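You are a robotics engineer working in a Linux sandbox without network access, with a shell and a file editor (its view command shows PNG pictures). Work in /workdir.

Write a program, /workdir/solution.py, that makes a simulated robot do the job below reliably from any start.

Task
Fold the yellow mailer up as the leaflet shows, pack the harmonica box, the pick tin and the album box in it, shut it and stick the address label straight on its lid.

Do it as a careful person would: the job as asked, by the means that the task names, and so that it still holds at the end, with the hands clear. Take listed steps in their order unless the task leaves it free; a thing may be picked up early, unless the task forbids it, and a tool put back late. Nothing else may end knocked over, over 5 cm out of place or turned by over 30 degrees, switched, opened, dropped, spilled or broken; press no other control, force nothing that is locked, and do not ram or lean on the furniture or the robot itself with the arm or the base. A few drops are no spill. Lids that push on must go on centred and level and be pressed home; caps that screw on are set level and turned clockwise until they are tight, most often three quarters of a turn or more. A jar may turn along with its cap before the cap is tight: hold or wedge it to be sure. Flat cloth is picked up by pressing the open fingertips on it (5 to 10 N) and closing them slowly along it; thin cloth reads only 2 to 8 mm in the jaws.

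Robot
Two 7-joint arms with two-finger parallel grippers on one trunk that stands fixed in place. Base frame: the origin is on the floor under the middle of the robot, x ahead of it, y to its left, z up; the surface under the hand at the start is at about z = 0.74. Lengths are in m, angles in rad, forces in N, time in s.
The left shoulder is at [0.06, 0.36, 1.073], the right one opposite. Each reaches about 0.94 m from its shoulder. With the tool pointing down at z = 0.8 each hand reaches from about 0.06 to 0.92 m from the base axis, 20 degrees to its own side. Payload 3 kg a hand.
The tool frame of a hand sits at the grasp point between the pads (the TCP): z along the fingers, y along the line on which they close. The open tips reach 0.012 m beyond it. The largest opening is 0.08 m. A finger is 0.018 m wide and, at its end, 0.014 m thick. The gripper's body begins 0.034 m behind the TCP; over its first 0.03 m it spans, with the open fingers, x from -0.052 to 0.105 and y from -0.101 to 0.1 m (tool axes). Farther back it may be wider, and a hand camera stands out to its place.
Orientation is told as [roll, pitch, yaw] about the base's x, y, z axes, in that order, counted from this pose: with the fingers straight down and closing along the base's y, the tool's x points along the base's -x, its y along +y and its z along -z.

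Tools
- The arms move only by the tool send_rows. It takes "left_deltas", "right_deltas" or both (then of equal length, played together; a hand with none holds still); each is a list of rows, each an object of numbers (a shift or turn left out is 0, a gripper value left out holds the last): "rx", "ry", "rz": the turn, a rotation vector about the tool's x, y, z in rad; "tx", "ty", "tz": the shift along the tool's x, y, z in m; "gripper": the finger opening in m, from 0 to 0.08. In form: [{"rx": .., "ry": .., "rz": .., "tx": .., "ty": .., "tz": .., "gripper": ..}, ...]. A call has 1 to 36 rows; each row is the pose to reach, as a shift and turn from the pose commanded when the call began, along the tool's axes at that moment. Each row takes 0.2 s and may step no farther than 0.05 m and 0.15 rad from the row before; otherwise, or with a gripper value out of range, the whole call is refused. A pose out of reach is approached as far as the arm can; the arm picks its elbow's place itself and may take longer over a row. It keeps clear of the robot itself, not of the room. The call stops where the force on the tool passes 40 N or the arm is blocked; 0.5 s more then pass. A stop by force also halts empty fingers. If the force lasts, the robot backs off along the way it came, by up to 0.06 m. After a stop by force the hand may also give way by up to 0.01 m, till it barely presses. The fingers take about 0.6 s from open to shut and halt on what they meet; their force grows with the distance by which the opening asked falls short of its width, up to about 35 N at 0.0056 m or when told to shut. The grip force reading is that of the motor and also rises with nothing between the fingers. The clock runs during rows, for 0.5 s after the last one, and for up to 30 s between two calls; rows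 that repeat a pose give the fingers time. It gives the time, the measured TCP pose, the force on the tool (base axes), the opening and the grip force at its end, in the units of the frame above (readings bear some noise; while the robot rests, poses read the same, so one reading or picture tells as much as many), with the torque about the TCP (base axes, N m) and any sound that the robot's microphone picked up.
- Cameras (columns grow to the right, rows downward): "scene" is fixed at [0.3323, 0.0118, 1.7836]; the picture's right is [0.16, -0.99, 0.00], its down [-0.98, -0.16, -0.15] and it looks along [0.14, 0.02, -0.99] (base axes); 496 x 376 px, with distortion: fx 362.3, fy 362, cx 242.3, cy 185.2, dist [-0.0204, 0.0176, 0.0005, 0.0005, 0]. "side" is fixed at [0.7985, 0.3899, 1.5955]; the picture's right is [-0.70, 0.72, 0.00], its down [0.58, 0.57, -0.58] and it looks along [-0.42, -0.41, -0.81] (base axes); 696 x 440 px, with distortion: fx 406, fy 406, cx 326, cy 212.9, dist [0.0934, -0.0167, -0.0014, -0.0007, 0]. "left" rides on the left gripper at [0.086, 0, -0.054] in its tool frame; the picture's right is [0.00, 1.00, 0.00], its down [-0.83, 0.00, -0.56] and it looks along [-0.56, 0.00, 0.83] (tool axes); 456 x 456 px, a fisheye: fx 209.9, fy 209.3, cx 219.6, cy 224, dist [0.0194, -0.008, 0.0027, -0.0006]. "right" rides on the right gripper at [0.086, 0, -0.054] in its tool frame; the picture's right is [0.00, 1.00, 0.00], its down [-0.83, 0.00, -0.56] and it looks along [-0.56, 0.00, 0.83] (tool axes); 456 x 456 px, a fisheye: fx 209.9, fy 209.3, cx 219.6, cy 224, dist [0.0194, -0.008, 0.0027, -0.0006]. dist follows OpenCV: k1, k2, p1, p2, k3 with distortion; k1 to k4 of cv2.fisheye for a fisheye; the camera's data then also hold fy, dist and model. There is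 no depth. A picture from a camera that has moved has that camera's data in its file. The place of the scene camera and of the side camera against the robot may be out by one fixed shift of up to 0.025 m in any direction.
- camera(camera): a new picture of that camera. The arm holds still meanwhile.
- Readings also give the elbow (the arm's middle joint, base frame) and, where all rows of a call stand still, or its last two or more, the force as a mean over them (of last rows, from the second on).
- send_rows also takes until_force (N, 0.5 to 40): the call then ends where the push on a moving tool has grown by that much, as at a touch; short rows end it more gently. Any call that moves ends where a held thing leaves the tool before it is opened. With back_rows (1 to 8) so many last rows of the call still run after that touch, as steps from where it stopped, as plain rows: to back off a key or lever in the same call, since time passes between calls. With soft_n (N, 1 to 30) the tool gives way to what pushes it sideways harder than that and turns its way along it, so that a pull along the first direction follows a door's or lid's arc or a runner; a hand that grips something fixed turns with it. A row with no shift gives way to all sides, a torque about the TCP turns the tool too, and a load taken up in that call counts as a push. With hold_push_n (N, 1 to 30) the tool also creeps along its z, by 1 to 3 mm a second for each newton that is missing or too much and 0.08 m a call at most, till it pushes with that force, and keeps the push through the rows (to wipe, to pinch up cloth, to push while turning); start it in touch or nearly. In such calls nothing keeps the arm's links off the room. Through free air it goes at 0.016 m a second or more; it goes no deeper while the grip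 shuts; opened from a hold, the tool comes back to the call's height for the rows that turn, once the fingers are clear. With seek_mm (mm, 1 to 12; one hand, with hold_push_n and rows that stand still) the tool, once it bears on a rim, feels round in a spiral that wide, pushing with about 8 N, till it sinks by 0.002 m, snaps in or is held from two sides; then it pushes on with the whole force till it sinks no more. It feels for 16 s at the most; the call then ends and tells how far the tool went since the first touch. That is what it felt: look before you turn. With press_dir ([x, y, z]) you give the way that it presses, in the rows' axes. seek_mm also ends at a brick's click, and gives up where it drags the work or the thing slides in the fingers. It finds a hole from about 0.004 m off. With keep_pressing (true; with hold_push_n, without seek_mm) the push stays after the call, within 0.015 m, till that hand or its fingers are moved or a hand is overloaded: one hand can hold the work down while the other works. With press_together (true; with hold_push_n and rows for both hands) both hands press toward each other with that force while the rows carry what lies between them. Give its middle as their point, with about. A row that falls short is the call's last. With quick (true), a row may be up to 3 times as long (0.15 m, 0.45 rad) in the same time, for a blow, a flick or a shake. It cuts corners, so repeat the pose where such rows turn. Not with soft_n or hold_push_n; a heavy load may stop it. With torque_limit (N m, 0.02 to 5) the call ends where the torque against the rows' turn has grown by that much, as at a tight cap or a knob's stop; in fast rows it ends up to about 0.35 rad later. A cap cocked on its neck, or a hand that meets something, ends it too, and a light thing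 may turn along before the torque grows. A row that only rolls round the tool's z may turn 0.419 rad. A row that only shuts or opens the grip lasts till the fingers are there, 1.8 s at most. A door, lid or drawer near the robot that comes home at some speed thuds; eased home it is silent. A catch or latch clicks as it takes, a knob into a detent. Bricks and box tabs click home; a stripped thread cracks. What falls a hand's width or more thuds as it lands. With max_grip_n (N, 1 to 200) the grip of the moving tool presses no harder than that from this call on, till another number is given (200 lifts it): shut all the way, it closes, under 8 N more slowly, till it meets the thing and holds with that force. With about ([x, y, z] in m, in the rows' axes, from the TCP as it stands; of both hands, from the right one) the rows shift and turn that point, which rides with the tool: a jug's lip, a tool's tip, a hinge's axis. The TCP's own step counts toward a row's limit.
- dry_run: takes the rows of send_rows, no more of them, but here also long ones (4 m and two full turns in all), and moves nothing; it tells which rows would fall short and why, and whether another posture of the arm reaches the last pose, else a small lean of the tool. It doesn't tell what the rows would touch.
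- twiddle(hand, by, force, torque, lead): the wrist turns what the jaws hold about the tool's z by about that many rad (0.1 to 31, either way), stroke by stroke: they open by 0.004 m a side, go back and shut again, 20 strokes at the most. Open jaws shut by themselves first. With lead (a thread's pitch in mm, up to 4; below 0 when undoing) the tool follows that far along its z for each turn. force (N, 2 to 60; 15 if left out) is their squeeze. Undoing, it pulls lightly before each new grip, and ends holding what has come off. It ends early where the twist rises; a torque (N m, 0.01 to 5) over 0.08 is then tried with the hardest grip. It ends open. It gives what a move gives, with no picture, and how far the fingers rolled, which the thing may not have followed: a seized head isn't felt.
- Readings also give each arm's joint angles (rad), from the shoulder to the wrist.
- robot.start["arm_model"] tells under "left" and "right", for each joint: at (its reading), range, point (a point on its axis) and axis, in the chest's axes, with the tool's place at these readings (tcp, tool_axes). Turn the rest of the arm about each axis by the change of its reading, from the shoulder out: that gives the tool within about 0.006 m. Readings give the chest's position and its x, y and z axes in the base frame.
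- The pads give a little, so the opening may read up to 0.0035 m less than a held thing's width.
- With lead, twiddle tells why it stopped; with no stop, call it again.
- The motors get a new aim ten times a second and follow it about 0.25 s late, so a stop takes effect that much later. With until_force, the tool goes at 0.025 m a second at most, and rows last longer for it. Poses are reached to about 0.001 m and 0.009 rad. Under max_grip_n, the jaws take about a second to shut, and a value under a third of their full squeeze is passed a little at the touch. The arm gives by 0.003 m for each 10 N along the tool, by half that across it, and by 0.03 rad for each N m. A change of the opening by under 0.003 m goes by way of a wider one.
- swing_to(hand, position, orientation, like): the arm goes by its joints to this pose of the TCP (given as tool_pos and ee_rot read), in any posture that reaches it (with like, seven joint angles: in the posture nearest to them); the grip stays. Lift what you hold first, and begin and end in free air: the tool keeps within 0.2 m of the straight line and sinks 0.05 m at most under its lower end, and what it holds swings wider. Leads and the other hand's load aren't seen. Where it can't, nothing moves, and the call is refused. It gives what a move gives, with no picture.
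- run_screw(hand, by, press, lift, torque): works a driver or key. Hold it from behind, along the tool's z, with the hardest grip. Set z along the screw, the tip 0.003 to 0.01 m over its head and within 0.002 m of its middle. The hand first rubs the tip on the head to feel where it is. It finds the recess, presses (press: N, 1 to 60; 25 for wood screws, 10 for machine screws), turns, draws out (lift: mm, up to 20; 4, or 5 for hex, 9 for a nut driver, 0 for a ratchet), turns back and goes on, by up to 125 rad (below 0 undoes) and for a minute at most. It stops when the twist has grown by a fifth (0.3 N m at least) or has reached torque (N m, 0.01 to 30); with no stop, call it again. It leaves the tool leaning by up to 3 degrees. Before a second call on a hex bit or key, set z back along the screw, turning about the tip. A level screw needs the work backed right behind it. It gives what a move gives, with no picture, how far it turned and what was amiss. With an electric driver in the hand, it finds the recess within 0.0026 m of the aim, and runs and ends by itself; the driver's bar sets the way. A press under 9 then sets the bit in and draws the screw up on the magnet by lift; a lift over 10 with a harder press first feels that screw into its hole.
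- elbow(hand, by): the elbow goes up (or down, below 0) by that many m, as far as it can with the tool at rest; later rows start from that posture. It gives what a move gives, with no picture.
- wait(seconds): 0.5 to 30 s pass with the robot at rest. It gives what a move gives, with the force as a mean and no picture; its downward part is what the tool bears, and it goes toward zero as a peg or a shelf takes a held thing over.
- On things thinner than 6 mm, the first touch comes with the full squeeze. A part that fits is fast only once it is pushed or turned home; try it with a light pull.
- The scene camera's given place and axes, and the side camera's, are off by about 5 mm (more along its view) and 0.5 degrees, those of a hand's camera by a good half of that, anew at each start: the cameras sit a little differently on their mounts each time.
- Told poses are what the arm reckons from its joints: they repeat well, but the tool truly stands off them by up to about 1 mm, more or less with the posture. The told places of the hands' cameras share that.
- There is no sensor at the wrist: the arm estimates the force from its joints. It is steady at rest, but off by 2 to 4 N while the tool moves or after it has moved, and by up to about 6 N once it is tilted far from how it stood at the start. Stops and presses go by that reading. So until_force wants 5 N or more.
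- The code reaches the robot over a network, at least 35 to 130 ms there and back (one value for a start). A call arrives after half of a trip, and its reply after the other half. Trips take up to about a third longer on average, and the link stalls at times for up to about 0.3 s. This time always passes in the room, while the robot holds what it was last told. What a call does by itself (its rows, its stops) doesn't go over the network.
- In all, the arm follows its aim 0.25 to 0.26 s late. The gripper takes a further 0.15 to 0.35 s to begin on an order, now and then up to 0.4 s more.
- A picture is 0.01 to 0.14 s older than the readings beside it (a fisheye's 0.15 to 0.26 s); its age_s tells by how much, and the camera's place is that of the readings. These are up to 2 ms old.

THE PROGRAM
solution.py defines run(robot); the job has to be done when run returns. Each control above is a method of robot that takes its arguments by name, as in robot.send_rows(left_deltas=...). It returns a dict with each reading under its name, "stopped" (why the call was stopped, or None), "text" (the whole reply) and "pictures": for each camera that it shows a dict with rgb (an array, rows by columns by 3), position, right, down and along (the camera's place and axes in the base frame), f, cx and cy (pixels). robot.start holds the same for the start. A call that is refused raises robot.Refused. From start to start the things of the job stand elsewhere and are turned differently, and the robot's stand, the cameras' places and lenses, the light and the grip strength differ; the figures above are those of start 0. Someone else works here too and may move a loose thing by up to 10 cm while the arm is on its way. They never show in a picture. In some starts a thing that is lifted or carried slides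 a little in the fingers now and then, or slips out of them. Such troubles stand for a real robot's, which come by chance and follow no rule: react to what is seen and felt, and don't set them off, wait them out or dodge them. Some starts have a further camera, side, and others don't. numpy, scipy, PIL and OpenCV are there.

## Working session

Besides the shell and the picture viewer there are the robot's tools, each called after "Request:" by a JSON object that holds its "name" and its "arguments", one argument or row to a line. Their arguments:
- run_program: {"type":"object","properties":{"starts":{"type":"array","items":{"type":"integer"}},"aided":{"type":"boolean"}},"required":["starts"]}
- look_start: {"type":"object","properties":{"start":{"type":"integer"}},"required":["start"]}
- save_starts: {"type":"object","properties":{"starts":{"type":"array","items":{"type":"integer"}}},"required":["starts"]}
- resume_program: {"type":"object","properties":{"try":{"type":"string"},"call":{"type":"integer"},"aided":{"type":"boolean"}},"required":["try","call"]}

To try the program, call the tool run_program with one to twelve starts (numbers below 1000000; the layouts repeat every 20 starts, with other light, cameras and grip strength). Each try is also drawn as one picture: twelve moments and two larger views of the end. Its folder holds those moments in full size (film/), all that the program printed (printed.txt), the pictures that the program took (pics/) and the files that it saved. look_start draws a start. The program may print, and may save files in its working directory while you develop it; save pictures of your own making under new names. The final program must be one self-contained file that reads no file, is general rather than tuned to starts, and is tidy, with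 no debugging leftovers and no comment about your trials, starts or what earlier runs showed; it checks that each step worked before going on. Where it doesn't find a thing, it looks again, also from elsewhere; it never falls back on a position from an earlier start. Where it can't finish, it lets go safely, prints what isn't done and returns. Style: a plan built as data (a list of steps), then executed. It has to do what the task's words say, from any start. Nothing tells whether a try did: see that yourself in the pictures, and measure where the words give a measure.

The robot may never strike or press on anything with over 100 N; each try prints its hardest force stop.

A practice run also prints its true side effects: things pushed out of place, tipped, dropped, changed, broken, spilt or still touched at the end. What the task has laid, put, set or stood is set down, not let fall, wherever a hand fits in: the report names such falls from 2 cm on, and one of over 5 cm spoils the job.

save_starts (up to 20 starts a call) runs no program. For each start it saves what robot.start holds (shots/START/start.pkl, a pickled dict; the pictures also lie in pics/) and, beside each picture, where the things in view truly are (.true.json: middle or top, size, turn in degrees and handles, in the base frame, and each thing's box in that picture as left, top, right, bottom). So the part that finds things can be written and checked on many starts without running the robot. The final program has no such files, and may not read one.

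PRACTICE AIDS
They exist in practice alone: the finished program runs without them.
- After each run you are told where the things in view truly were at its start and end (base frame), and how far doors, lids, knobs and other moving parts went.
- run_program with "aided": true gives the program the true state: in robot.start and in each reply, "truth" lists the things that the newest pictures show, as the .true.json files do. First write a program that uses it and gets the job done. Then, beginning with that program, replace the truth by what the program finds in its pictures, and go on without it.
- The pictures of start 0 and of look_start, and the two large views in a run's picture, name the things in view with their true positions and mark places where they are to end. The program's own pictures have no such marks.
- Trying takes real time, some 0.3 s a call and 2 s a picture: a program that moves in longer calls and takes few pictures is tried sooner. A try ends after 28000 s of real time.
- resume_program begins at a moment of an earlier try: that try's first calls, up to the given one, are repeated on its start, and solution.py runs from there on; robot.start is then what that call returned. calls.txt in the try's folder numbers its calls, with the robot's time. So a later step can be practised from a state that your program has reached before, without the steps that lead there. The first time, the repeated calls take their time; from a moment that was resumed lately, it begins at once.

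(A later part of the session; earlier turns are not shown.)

```bash
cd /workdir && ls && wc -l src/*.py *.py
```

```text
arm.py
barm.py
camt.py
go.sh
kin.py
last.sh
lg.sh
mont.py
pics
runs
shots
sim.py
solution.py
src
start0
tools_truth.py
v
   28 src/base0.py
   16 src/e1.py
    4 src/e10.py
   25 src/e11.py
    6 src/e12.py
   12 src/e13.py
   16 src/e14.py
   12 src/e2.py
    3 src/e3.py
    5 src/e4.py
   10 src/e5.py
    5 src/e6.py
   12 src/e7.py
   11 src/e8.py
   23 src/e9.py
  198 src/s1.py
   93 src/x0.py
   54 arm.py
   73 barm.py
   31 camt.py
   33 kin.py
   14 mont.py
  158 sim.py
  307 solution.py
    8 tools_truth.py
 1157 total
```

```bash
cd /workdir && cat src/x0.py && cat src/s1.py
```

```text
import numpy as np, cv2, pickle, json, time
from scipy.spatial.transform import Rotation as Rot
np.set_printoptions(precision=1,suppress=True,linewidth=200)
_log=open('log.txt','w')
import builtins
def print(*a): builtins.print(*a,file=_log,flush=True)
R0=np.diag([-1.,1,-1]); HANDS=('left','right')
def rot_of(rpy): return Rot.from_euler('xyz',rpy).as_matrix()@R0
def Rz(a): return Rot.from_euler('z',a,degrees=True).as_matrix()
def Rx(a): return Rot.from_euler('x',a,degrees=True).as_matrix()
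def Ry(a): return Rot.from_euler('y',a,degrees=True).as_matrix()
def down(cam):
    "fingers down, camera towards azimuth cam (deg)"
    return Rz(cam+180)@R0
class Frame:
    def __init__(s,x,y,yaw,z=740.): s.o=np.array([x,y,z],float); s.R=Rz(yaw); s.yaw=yaw; s.sg=1
    def side(s,sg): f=Frame(*s.o[:2],s.yaw); f.sg=sg; return f
    def __call__(s,p,R,at=(0,0,12),g=None):
        "world pose (mm) with tool point `at` placed at p"
        if s.sg<0: p=np.array(p)*[-1,1,1]; at=np.array(at)*[1,-1,1]; R=np.diag([-1.,1,1])@R@np.diag([1.,-1,1])
        R=s.R@R; return s.o+s.R@np.array(p,float)-R@np.array(at,float),R,g
    def inv(s,pose,at=(0,0,12)): return s.R.T@(pose[0]+pose[1]@np.array(at,float)-s.o)
W=Frame(0,0,0)
def ints(v): return '('+','.join('%d'%round(x) for x in v)+')'
class Bot:
    def __init__(s,robot):
        s.r=robot; s.last=robot.start; s.T={}; s.log=[]; s.n=0; s.F=W; s.shown={}
        s.note(robot.start)
        if 'left_tool_pos' not in s.last: s.last=robot.wait(seconds=0.5)
        s.cmd={h:s.pose(h) for h in HANDS}; s.g={h:min(80,s.last[h+'_gripper_width']*1000)*(s.last[h+'_grip_force']<10) for h in HANDS}
    def note(s,r):
        open('replies.jsonl','a').write(json.dumps({k:v for k,v in r.items() if k not in ('pictures','text','arm_model')},default=str)+'\n')
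        s.fresh=[t['name'] for t in r.get('truth',[])]
        for t in r.get('truth',[]): s.T[t['name']]=t
    def pose(s,h): return np.array(s.last[h+'_tool_pos'])*1000,rot_of(s.last[h+'_ee_rot']),None
    def force(s,h): return np.array(s.last[h+'_ft_force'])
    def box(s):
        m=s.T['yellow mailer']; return Frame(m['centre'][0]*1000,m['centre'][1]*1000,m['yaw'])
    def snap(s,*cams):
        for c in cams:
            r=s.r.camera(camera=c); s.n+=1; s.note(r)
        s.angles(c)
        return r['pictures'][c]
    def state(s,full=False):
        m=s.T['yellow mailer']; A={''.join(w[0] for w in n.split()[2:]):s.T[n]['now'] for n in sorted(s.T) if 'now' in s.T[n]}; s.A=A
        A['box']='%s/%.0f/%d'%(ints(np.array(m['centre'])*1000-[0,0,741.5]),m['yaw'],m['tilt'])
        ch={k:v for k,v in A.items() if (v!=s.shown.get(k) or full if k=='box' else abs(v-(0 if full else s.shown.get(k,0)))>0.9)}; s.shown.update(ch)
        return ' '.join('%s=%s'%(k,v if k=='box' else round(v)) for k,v in ch.items())
    def angles(s,tag=''):
        t=s.state()
        if t: print('  #',s.n,t)
    def wait(s,t): s.last=s.r.wait(seconds=t); s.n+=1; s.note(s.last)
    def move(s,grip={},v=45,w=0.14,hold=0,say=None,left=None,right=None,**opts):
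        T={h:(t if isinstance(t,list) else [t]) for h,t in (('left',left),('right',right)) if t is not None}
        for h in grip: T.setdefault(h,[s.cmd[h]])
        K=max(map(len,T.values())); path={h:[] for h in T}; cur={h:s.cmd[h] for h in T}
        for k in range(K):
            nxt={h:T[h][min(k,len(T[h])-1)] for h in T}
            rv={h:Rot.from_matrix(cur[h][1].T@nxt[h][1]).as_rotvec() for h in T}
            n=max(1,*[int(np.ceil(max(np.linalg.norm(nxt[h][0]-cur[h][0])/v,np.linalg.norm(rv[h])/w,0 if nxt[h][2] is None else abs(nxt[h][2]-s.g[h])/v))) for h in T])
            for h in T:
                g0,g1=s.g[h],nxt[h][2]
                for i in range(1,n+1): path[h].append((cur[h][0]+(nxt[h][0]-cur[h][0])*i/n,cur[h][1]@Rot.from_rotvec(rv[h]*i/n).as_matrix(),None if g1 is None else g0+(g1-g0)*i/n))
                if g1 is not None: s.g[h]=g1
            cur=nxt
        for h in T: path[h]+=[path[h][-1]]*hold
        N=len(path[h])
        for i in range(0,N,36):
            a={}
            for h in T:
                p0,Q,_=s.cmd[h]; rows=[]
                for j,(p,R,g) in enumerate(path[h][i:i+36]):
                    row=dict(zip(('tx','ty','tz','rx','ry','rz'),map(float,np.r_[Q.T@(p-p0)/1000,Rot.from_matrix(Q.T@R).as_rotvec()])))
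                    if g is not None: row['gripper']=float(g)/1000
                    if h in grip: s.g[h]=np.broadcast_to(grip[h],2)[1]; row['gripper']=float(np.interp(i+j+1,(0,N),np.broadcast_to(grip[h],2)))/1000
                    rows.append(row)
                a[h+'_deltas']=rows
            s.last=s.r.send_rows(**a,**opts); s.n+=1; s.note(s.last)
            for h in T: s.cmd[h]=path[h][i:i+36][-1]
            extra=[l for l in s.last['text'].split('\n') if not l.startswith(('left_','right_','time_s','chest','left joints','right joints','stops so far'))]
            if say or extra or s.last.get('touch'):
                def tell(h):
                    e=s.F.R.T@(s.pose(h)[0]-s.cmd[h][0]); f=s.F.R.T@s.force(h)
                    return ((h[0]+' e'+ints(e)+' F'+ints(f)+' ') if np.abs(e).max()>1.6 or np.abs(f).max()>5.5 else '')+('%sg%.0f '%(h[0],s.last[h+'_gripper_width']*1000) if h in grip and abs(s.last[h+'_gripper_width']*1000-s.g[h])>1.5 else '')
                txt=(''.join(map(tell,T))+s.state()+' '+str(s.last.get('touch') or '').replace("'","").replace(': ',' ')).strip()
                if txt: print(s.n,say or '',txt)
                if extra: print('   >>',str(extra)[:200] if 'as much as was asked' not in str(extra) else 'touch')
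            if s.last['stopped'] or 'hold_push_n' in opts or 'out of reach' in s.last['text']:
                for h in T: s.cmd[h]=s.pose(h)
            if s.last['stopped']: break
        return s.last
def cs(a): return np.cos(np.radians(a)),np.sin(np.radians(a))
O=(0,0,0)
IN=(0,47,12)   # with camera to the front: the finger on the -x side
GRIP=np.array([-66,-56.5,58])
def gripped(B,a=0,z=0): return B(Rx(a)@(GRIP-[0,-56.5,1.5])+[0,-56.5,1.5+z],Rx(a)@Ry(-22)@down(180),O)
def hold_front(b,B,h,a=18):
    b.move(**{h:[gripped(B,a,100),gripped(B,a)]},grip={h:60},v=30)
    b.move(grip={h:0},hold=4,say='pinch')
def front_ear(b,B,h,w,to=158):
    S=down(-90)
    def p(e,r=40,z=53): c,s=cs(e); return B((85+r*c+11*s,-56.5+r*s-11*c,z),S,IN)
    b.move(**{w:[p(-50,z=130),p(-50)],h:gripped(B)},grip={w:80})
    b.move(**{w:[p(e) for e in np.linspace(-25,to,9)]},v=8,say='ear'); b.wait(5); b.snap('side')
    b.move(**{w:[p(to-25),p(to-50),p(to-75),p(to-75,z=130)]},v=10,say='off')
def back_ear(b,B,h,w,y=32):
    def p(x,ya,yb,z=16): return B((x+5,(ya+yb)/2,z),Ry(55)@down(180),g=yb-ya)
    b.move(**{w:[B((210,0,150),Ry(20)@down(225)),p(190,-2,72,80),p(150,-2,72,20)]},say='in')
    b.move(**{w:[p(128,-2,72),p(128,-2,58),p(126,-2,44),p(117,-2,28),p(104,-2,22),p(82,-2,22)]},v=5,say='a')
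    b.move(**{w:[p(80,22,22),p(80,22,22),p(80,22,22),p(59,23,23),p(59,y,y)]},v=5,say='ear'); b.wait(5); b.snap('side')
    b.move(**{w:[p(59,23,23),p(100,23,23),p(190,23,23,80)]},v=10,say='off')
def right_back(b,B,w,to=92):
    def p(a,r=228): c,s=cs(a); return B((30,56.5+r*c+10.5,r*s),down(-90))
    b.move(**{w:[B((210,0,200),Ry(20)@down(225)),B((130,0,290),down(-90)),p(70,300),p(55,290),p(52,235)]},grip={w:0},v=40)
    b.move(**{w:[p(65),p(80),p(to)]},v=12,say='right',hold=8)
    b.move(**{w:[p(80),p(72),p(72,300),B((130,0,290),down(-90))]},v=20,say='off')
def flap(B,a,bend=0,r=230,roll=0,piv=-236,x=-52):
    "hand on the flap; back wall at a, lid and flap creases bent by bend each"
    p=np.array([x,56.5,1.5])+Rx(a)@[0,71,0]+Rx(a+bend)@[0,109.5,0]+Rx(a+2*bend)@[0,r-180.5,0]
    return B(Ry(-roll)@(p-[piv,0,0])+[piv,0,0],Ry(-roll)@Rx(a+2*bend-90)@Ry(-10)@down(180),O)
def hold_flap(b,B,h,a=76,push=True):
    def p(a,r=228): c,s=cs(a); return B((-52,56.5+r*c+15.5,r*s),Ry(-10)@down(180))
    b.move(**{h:B((-200,30,300),down(220))})
    if push:
        b.move(**{h:[p(70,300),p(55,290),p(52,235)]},grip={h:0},v=40)
        b.move(**{h:[p(65),p(80),p(90),p(80),p(70),p(72,290)]},v=12,say='right')
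    b.move(**{h:[flap(B,a,0,290)]},grip={h:80},hold=2)
    b.move(**{h:[flap(B,a)]},v=15); b.move(grip={h:0},hold=4,say='pinch')
def side_roll(b,B,h,w,piv=-236,lift=19):
    Y=-12; S=lambda t:Ry(t)@down(-90)
    def q(x,z,t,g=0): return B((x,Y,z),S(t),(0,g/2+14,12),g)
    def arc(roll,a,r,t): c,s=cs(a); x,_,z=Ry(-roll)@[88+r*c-piv,0,r*s]+[piv,0,0]; return q(x,z,t)
    def H(roll,a=82,bend=1): return flap(B,a,bend,roll=roll,piv=piv)
    b.move(**{h:[H(0),H(lift/2),H(lift)],w:[q(230,170,20),q(260,160,50),arc(lift,-9,185,72)]},v=20,say='lift')
    b.move(**{w:arc(lift,-9,130,72)},say='under',v=15); b.snap('side')
    b.move(**{h:[H(lift),H(lift*.75),H(lift/2),H(lift/4),H(0)],w:[arc(lift,0,130,72),arc(lift*.75,12,130,68),arc(lift/2,26,128,60),arc(lift/4,42,126,50),arc(0,58,124,40)]},say='down',v=8,w=.08); b.snap('side')
    b.move(**{w:[arc(0,75,120,30),arc(0,92,116,20)]},say='arc',v=10)
    roll_over(b,B,h,w)
def roll_over(b,B,h,w,lean=78):
    Y=-12; S=lambda t:Ry(t)@down(-90)
    def q(x,z,t,g=0): return B((x,Y,z),S(t),(0,g/2+14,12),g)
    b.move(**{h:flap(B,lean,0)},v=5,say='lean')
    b.move(**{w:[q(68,112,20),q(52,110,20,76)]},say='open',v=6)
    for x,z,t,g in ((118,58,35,74),(92,58,35,45),(91,50,15,36),(91,39,3,30),(90,39,0,14)):
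        b.move(**{w:B((x,Y,z),S(t),(0,-g/2,12),g)},say='roll',v=3,w=.06)
    b.move(**{w:B((84.5,Y,37),S(0))},grip={w:8},say='shut',hold=15); b.snap('side')
    b.move(**{w:B((74,Y,37),S(0),g=34)},v=5,say='ease',hold=2)
    b.move(**{h:flap(B,89,1.3)},v=5,say='right')
    b.move(**{w:B((84,Y,33),S(0),g=12)},v=3,say='near')
    b.move(grip={w:0},say='shut',hold=8,max_grip_n=7); print(b.last[w+'_gripper_width'],b.last[w+'_grip_force'])
    for z in (27,24,21,19): b.move(**{w:B((84,Y,z),S(0))},v=1,say='press',hold=5)
    b.move(**{w:B((84,Y,31),S(0))},grip={w:22},say='open',hold=5,max_grip_n=200)
    b.move(**{w:B((84,Y,19),S(0))},v=1,say='press',hold=8); b.move(**{w:B((84,Y,33),S(0))},v=3,say='ease')
    b.move(grip={w:30},say='open',hold=5); b.move(**{h:flap(B,87,0)},v=5,say='back')
    b.move(**{w:B((84.5,Y,120),S(0))},v=20,say='up'); b.snap('side',w)
def front_set(b,C,h,w,to=160):
    H=Ry(22)@down(0); ht=(8,0,12)
    def on(a,t,r=62): c,s=cs(a); return C((-35,-56.5-r*c-1.5*s,1.5+r*s-1.5*c),Rx(t)@down(-90),(-8.5,0,12))
    b.move(**{h:[C((172,0,110),H,ht),C((172,0,12),H,ht)],w:[C((-35,-150,130),down(-90)),on(45,27,72)]},grip={h:76,w:0},v=30)
    b.move(**{h:C((172,0,-3),H,ht)},v=2,say='hold')
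    b.move(**{w:[on(a,27,58) for a in (60,80,100,120)]+[on(135,20)]},v=8,say='push')
    b.move(**{w:[on(145,15),on(to,15)]},v=1.2,say='over'); b.wait(6); b.snap('side')
    b.move(**{w:[on(a,20) for a in (140,120,100,80,65)]+[C((-35,-150,150),down(-90))]},v=8,say='off')
    b.move(**{h:C((172,0,110),H,ht)},say='off')
def front_wall(b,B,h,w):
    L=down(-90); H=Rx(-22)@down(90)
    def K(psi,phi,al): return Rz(psi)@Rx(al)@Ry(phi)@L
    f1=(-8.5,25,12); f2=(-8.5,-25,12); ht=(8,0,12)
    b.move(**{h:B((0,48,120),H,ht),w:B((0,-150,150),L)},grip={h:70,w:40})
    b.move(**{h:B((0,48,8),H,ht),w:B((-25,-134,5),K(-5,0,0),f1)},v=25)
    b.move(**{h:B((0,48,-3),H,ht),w:B((-25,-134,-1.5),K(-5,0,0),f1)},v=1.5,say='press')
    z0=B.inv(b.pose(w))[2]+.3; print('z0',z0)
    b.move(**{w:[B((-25,-134,z0),K(-5,0,0),f1),B((-25,-124,z0),K(-5,0,0),f1)]},v=1.5,say='edge')
    y0=-124+(B.R.T@(b.pose(w)[0]-b.cmd[w][0]))[1]; print('y0',y0)
    b.move(**{w:[B((-25,y0+3,z0),K(-5,0,0),f1),B((-25,y0+4,z0+9.5),K(-5,9,0),f1)]},v=2,say='f1')
    b.move(**{w:B((25,y0+4,z0+1.6),K(3,9,0),f2)},v=2,w=0.05,say='f2')
    def on(a,d,al,phi=9,push=0):
        c,s=cs(a); return B((25,y0+71-71*c+push,1.5+71*s),K(3,phi,al),(-8.5,-25,12-d))
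    b.move(**{w:[on(*t) for t in ((10,9,8,9,3),(16,11,18,9,2),(25,14,25,9,0))]},v=3,say='up')
    def face(a,r=56): c,s=cs(a); return B((0,-56.5-r*c-1.5*s,1.5+r*s-1.5*c),K(0,0,27),(-8.5,0,12))
    b.move(**{w:[on(40,18,25,5,-1),on(60,20,25,0,-1)]+[face(a) for a in (80,100,115,131)]},v=6,say='over')
    b.wait(5)
    b.move(**{w:[face(110),face(85),face(60),B((0,-150,150),L)]},v=15,say='off')
    b.move(**{h:B((0,48,120),H,ht)},say='off')
def park(b,name,x,y,yaw):
    t=b.T[name]; I=Frame(t['centre'][0]*1000,t['centre'][1]*1000,(t['yaw']-170)%180+170); P=Frame(x,y,yaw); D=down(0)
    b.move(right=[I((0,0,70),D),I((0,0,5),D)],grip={'right':75})
    b.move(grip={'right':0},hold=3,say='grip')
    b.move(right=[I((0,0,35),D),P((0,0,35),D),P((0,0,5),D)],v=25)
    b.move(grip={'right':75},hold=3); b.move(right=P((0,0,120),D))
def home(b,hands=HANDS):
    for h in hands:
        b.last=b.r.swing_to(hand=h,position=[.45,.33 if h=='left' else -.33,1.012],orientation=[0,0,0],like=[0.06, -0.40, 0.01, 2.65, 0.01, 0.89, 0.07]); b.n+=1; b.note(b.last); b.cmd[h]=W((450,330 if h=='left' else -330,260),down(180))
        if np.abs(np.array(b.last[h+'_joint angles'])-[0.06, -0.40, 0.01, 2.65, 0.01, 0.89, 0.07]).max()>.1: print('home',h,b.last[h+'_joint angles'],b.pose(h)[0])
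def carry(A,B,pose,n=6,c=(0,50,0)):
    d=(B.yaw-A.yaw+180)%360-180; a=A.o+A.R@c; e=B.o+B.R@c
    return [pose(Frame(*(a+(e-a)*t-Rz(A.yaw+d*t)@c)[:2],A.yaw+d*t)) for t in np.linspace(0,1,n+1)]
def leaning(B,roll=0,z=0,piv=-236):
    R=Ry(-roll); return B(R@(Rx(14)@[25,0,55]+[-piv,-56.5,1.5])+[piv,0,z],R@Rx(14)@down(0),O)
def fetch(b,B,C,h):
    b.move(**{h:[B((25,-85,150),Rx(14)@down(0),O),leaning(B)]},grip={h:60})
    b.move(grip={h:0},hold=4,say='pinch')
    b.move(**{h:carry(B,C,lambda F:leaning(F,0,4))},v=20,say='carry')
def crease_back(b,C,h,w,to=72):
    H=Rx(-50)@down(-90); ht=(-8,0,12)
    def swung(a): c,s=cs(a); return C(Rx(14)@[25,0,55]+[0,56.5-113*c,1.5+113*s],Rx(14)@down(0),O)
    b.move(**{h:swung(0),w:C((0,260,200),down(-100))},grip={w:70})
    b.move(**{w:[C((0,170,100),H,ht),C((0,88,10),H,ht)]},v=30)
    b.move(**{w:C((0,88,-3),H,ht)},v=2,say='hold')
    b.move(**{h:[swung(a) for a in np.linspace(0,to,8)]},v=8,say='swing'); b.wait(4); b.snap('side')
    b.move(**{h:[swung(a) for a in np.linspace(to,35,4)]},v=10,say='back')
    b.move(**{w:[C((0,88,30),H,ht),C((0,130,130),H,ht),C((0,200,220),H,ht)]},v=15,say='off')
    b.move(**{h:[swung(a) for a in np.linspace(35,0,4)]+[C(Rx(a)@[25,0,55]+[0,-56.5,1.5],Rx(a)@down(0),O) for a in (0,-15,-33)]},v=10,say='down'); b.wait(4)
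    b.move(**{h:[C(Rx(a)@[25,0,55]+[0,-56.5,1.5],Rx(a)@down(0),O) for a in (-15,0,14)]},v=10)
def back_wall(b,C,h,w,to=145):
    def on(a,r,t): c,s=cs(a); return C((45,56.5+r*c+1.5*s,1.5+r*s-1.5*c),Rx(-t)@down(-90),(8.5*np.clip((180-t-a)/10,-1,1),0,12))
    b.move(grip={h:60},hold=3); H=Ry(22)@down(0); ht=(8,0,12)
    b.move(**{h:[leaning(C,z=70),C((172,0,110),H,ht),C((172,0,12),H,ht)],w:[on(35,310,60),on(15,290,70),on(13,240,72)]},grip={h:76,w:0},v=30)
    b.move(**{h:C((172,0,-3),H,ht)},v=2,say='hold'); b.snap('side')
    b.move(**{w:[on(*t) for t in ((25,205,75),(42,172,78),(60,170,78),(78,170,78),(84,64,75),(100,65,57))]},v=15,say='arc')
    b.move(**{w:[on(a,r,45) for a,r in np.linspace((112,67),(to,53),4)]},v=6,say='over'); b.wait(6); b.snap('side')
    b.move(**{w:[on(120,60,50),on(100,60,60),on(82,66,75),on(76,190,78),on(62,290,40)]},v=15,say='off'); b.snap('side')
def wing(b,B,h,w,to=166):
    S=Ry(25)@down(-90)
    def p(e,r=48,z=142): c,s=cs(e); return B((77+r*c+11*s,61+r*-s+11*c,z),S,IN)
    b.move(**{w:[B((190,-10,170),S,IN),p(-25,100),p(-20,52)],h:flap(B,88)},grip={w:80})
    b.move(**{w:[p(e,r) for e,r in np.linspace((0,52),(to,44),8)]},v=7,say='wing'); b.wait(5); b.snap('side')
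    b.move(**{w:[p(to-25),p(to-50),p(to-80),B((190,-10,190),S,IN)]},v=10,say='off')
def bend_lid(b,B,h,w,to=95):
    def p(a,f=0,up=0): return B(np.array([-45,60,72.5+up])+Rx(-a)@[0,0,109.5]+Rx(f)@[0,0,50],Rx(f)@Ry(-5)@down(180),O)
    b.move(**{w:p(3,-3,70)},grip={w:70}); b.move(**{w:p(3,-3)},v=15); b.move(grip={w:0},hold=4,say='pinch')
    b.move(**{w:[p(a) for a in np.linspace(10,to,8)]},v=6,say='bend'); b.wait(5); b.snap('side')
    b.move(**{w:[p(a) for a in np.linspace(to,52,4)]},v=8,say='back')
    b.move(grip={w:50},hold=3); b.move(**{w:p(52,0,70)},say='off')
def shut(b,B,h,w):
    def A(y,z,t,at=(0,-54,12)): return B((0,y,z),Rx(-t)@down(180),at)
    def lid(a,s,t,at=(0,-40,12)): c,n=cs(a); return A(57.5-s*n+1.5*c,72.5+s*c+1.5*n,t,at)
    def G(y,z,t=25): return B((0,y,z),Rx(t)@down(-90),(-8.5,0,12))
    b.move(**{h:[A(190,230,20),A(175,160,45)],w:G(-140,200,10)},grip={h:80,w:50})
    b.move(**{h:[A(135,155,45),A(70,165,45),lid(20,88,50,(0,-54,12)),lid(35,78,50),lid(45,69,50)]},v=4,say='lid'); b.snap('side')
    b.move(**{w:[G(-75,175),G(-70,150)]},v=15)
    b.move(**{w:[G(-66,128),G(-56,112),G(-44,101)]},v=4,say='flap'); b.snap('side')
    b.move(**{w:G(-45,92),h:lid(54,71,42)},v=2,say='tip'); b.snap('side')
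    b.move(**{w:G(-49,82),h:lid(66,74,30)},v=2,say='in'); b.snap('side')
    b.move(**{w:[G(-75,90),G(-140,160)]},v=10,say='away')
    b.move(**{h:[lid(78,78,15),lid(90,80,0)]},v=2,say='down'); b.snap('side')
    b.move(**{h:lid(93,80,0)},v=1,say='press'); b.wait(6); b.snap('side')
    b.move(**{h:A(-20,160,0)},v=5,say='off'); b.snap('side'); b.wait(20); b.snap('side')
def let_go(b,B,h):
    b.move(**{h:gripped(B,-1.5)},v=3,hold=3); b.move(grip={h:50},hold=3); b.move(**{h:[gripped(B,0,90),B((-250,-60,220),down(220))]},say='free'); home(b,[h])
def mid(B,a=0,z=0): return B(Rx(a)@[-30,0,56]+[0,-56.5,1.5+z],Rx(a)@down(180),O)
def pinch_mid(b,M,h):
    b.move(**{h:[mid(M,0,150),mid(M)]},grip={h:44},v=30); b.move(grip={h:0},hold=4,say='pinch')
def bend_lid(b,B,w,to=95):
    def p(a,f=0,up=0): return B(np.array([-52,59,72.5+up])+Rx(-a)@[0,0,109.5]+Rx(f)@[0,0,49.5],Rx(f)@Ry(-10)@down(180),O)
    b.move(**{w:[p(a) for a in np.linspace(10,to,8)]},v=6,say='bend'); b.wait(5); b.snap('side')
    b.move(**{w:[p(a) for a in np.linspace(to,52,4)]},v=8,say='back')
    b.move(grip={w:50},hold=3); b.move(**{w:[p(52,0,70),B((-250,60,290),down(240))]},say='off')
def ridge(B,a,f,r=42,g=None,t=None):
    "rear finger on the lid r from the ridge, front finger on the flap"
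    c,s=cs(f/2); g=2*r*c+3*s if g is None else g
    return B(np.array([0,57.5,72.5])+Rx(a)@[0,1.5,109.5-r],Rx(a-90+f/2 if t is None else t)@down(180),(0,g/2,12),g)
def raise_lid(b,B,h):
    def A(a,s,t,off=0): return B(np.array([0,58.5,72.5])+Rx(a)@[0,1.5+off,s],Rx(-t)@down(180),(0,-54,12),80)
    b.move(**{h:[B((0,260,220),Rx(-30)@down(180)),A(-68,122,52)]})
    b.move(**{h:[A(a,98,62) for a in (-55,-40,-25,-10,3)]},v=6,say='raise'); b.wait(4); b.snap('side')
def shut(b,B,h):
    b.move(**{h:ridge(B,-8,50,t=-68)},v=8,say='straddle'); b.snap('side')
    b.move(**{h:[ridge(B,*t) for t in ((5,54),(15,70),(25,86))]},v=4,w=.08,say='fold'); b.snap('side')
    b.move(**{h:[ridge(B,*t) for t in ((35,102),(45,116))]},v=4,w=.08,say='fold'); b.snap('side')
    b.move(**{h:[ridge(B,*t) for t in ((55,116),(63,116))]},v=3,w=.08,say='tuck'); b.snap('side')
    b.move(**{h:ridge(B,66,0,g=80,t=5)},v=4,w=.08,say='open'); b.snap('side')
    b.move(**{h:[ridge(B,a,0,38,g=80,t=0) for a in (78,90)]},v=2,say='down'); b.snap('side')
    b.move(**{h:ridge(B,93,0,38,g=80,t=0)},v=1,say='press'); b.wait(6); b.snap('side')
    b.move(**{h:B((0,-50,160),down(180))},v=5,say='off'); b.snap('side'); b.wait(20); b.snap('side')
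def shut(b,B,h,w):
    H=np.array([0,56.5,72.5])
    def lid(a,d=17):
        c,n=cs(a); s=np.sqrt(80**2-(d*n)**2)-d*c; t=np.degrees(np.arctan2(s*c+d,s*n))
        return B(H+[0,2,1-d],Rx(-t)@down(180),(0,40,12),80)
    def top(a,s,t): return B(H+Rx(a)@[0,1.5,s],Rx(-t)@down(180),(0,-47,12),80)
    def G(a,f,t,r=38,off=0): k=8.5*np.clip((90+t-a-f)/10,-1,1); return B(H+Rx(a)@[0,0,109.5]+Rx(a+f)@[0,1.5+off,r+8.5+k],Rx(t)@down(-90),(k,0,12),50)
    b.move(**{h:B((0,110,70),Rx(-58)@down(180),(0,40,12),80),w:[B((0,-120,280),down(-90)),G(-7,50,0,53,18)]})
    b.move(**{w:[G(-7,50,0),G(10,60,0),G(24,72,5),G(34,86,15)]},v=6,say='flap'); b.snap('side')
    b.move(**{h:lid(34)},v=6,say='stop')
    b.move(**{w:[G(40,102,25),G(46,116,32)],h:[lid(40),lid(46)]},v=3,say='tip'); b.snap('side')
    b.move(**{w:[G(54,116,35),G(60,116,35),G(60,114,35,38,3)],h:[lid(54),lid(61),lid(70)]},v=3,say='in'); b.snap('side')
    b.move(**{w:[G(60,114,35,36,28),B((0,-200,170),down(-90))]},v=10,say='away'); b.snap('side')
    b.move(**{h:[lid(78,14),top(90,86,2)]},v=2,say='down'); b.snap('side')
    b.move(**{h:top(93,86,2)},v=1,say='press'); b.wait(6); b.snap('side')
    b.move(**{h:B((0,15,160),down(180))},v=5,say='off'); b.snap('side'); b.wait(20); b.snap('side')
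```

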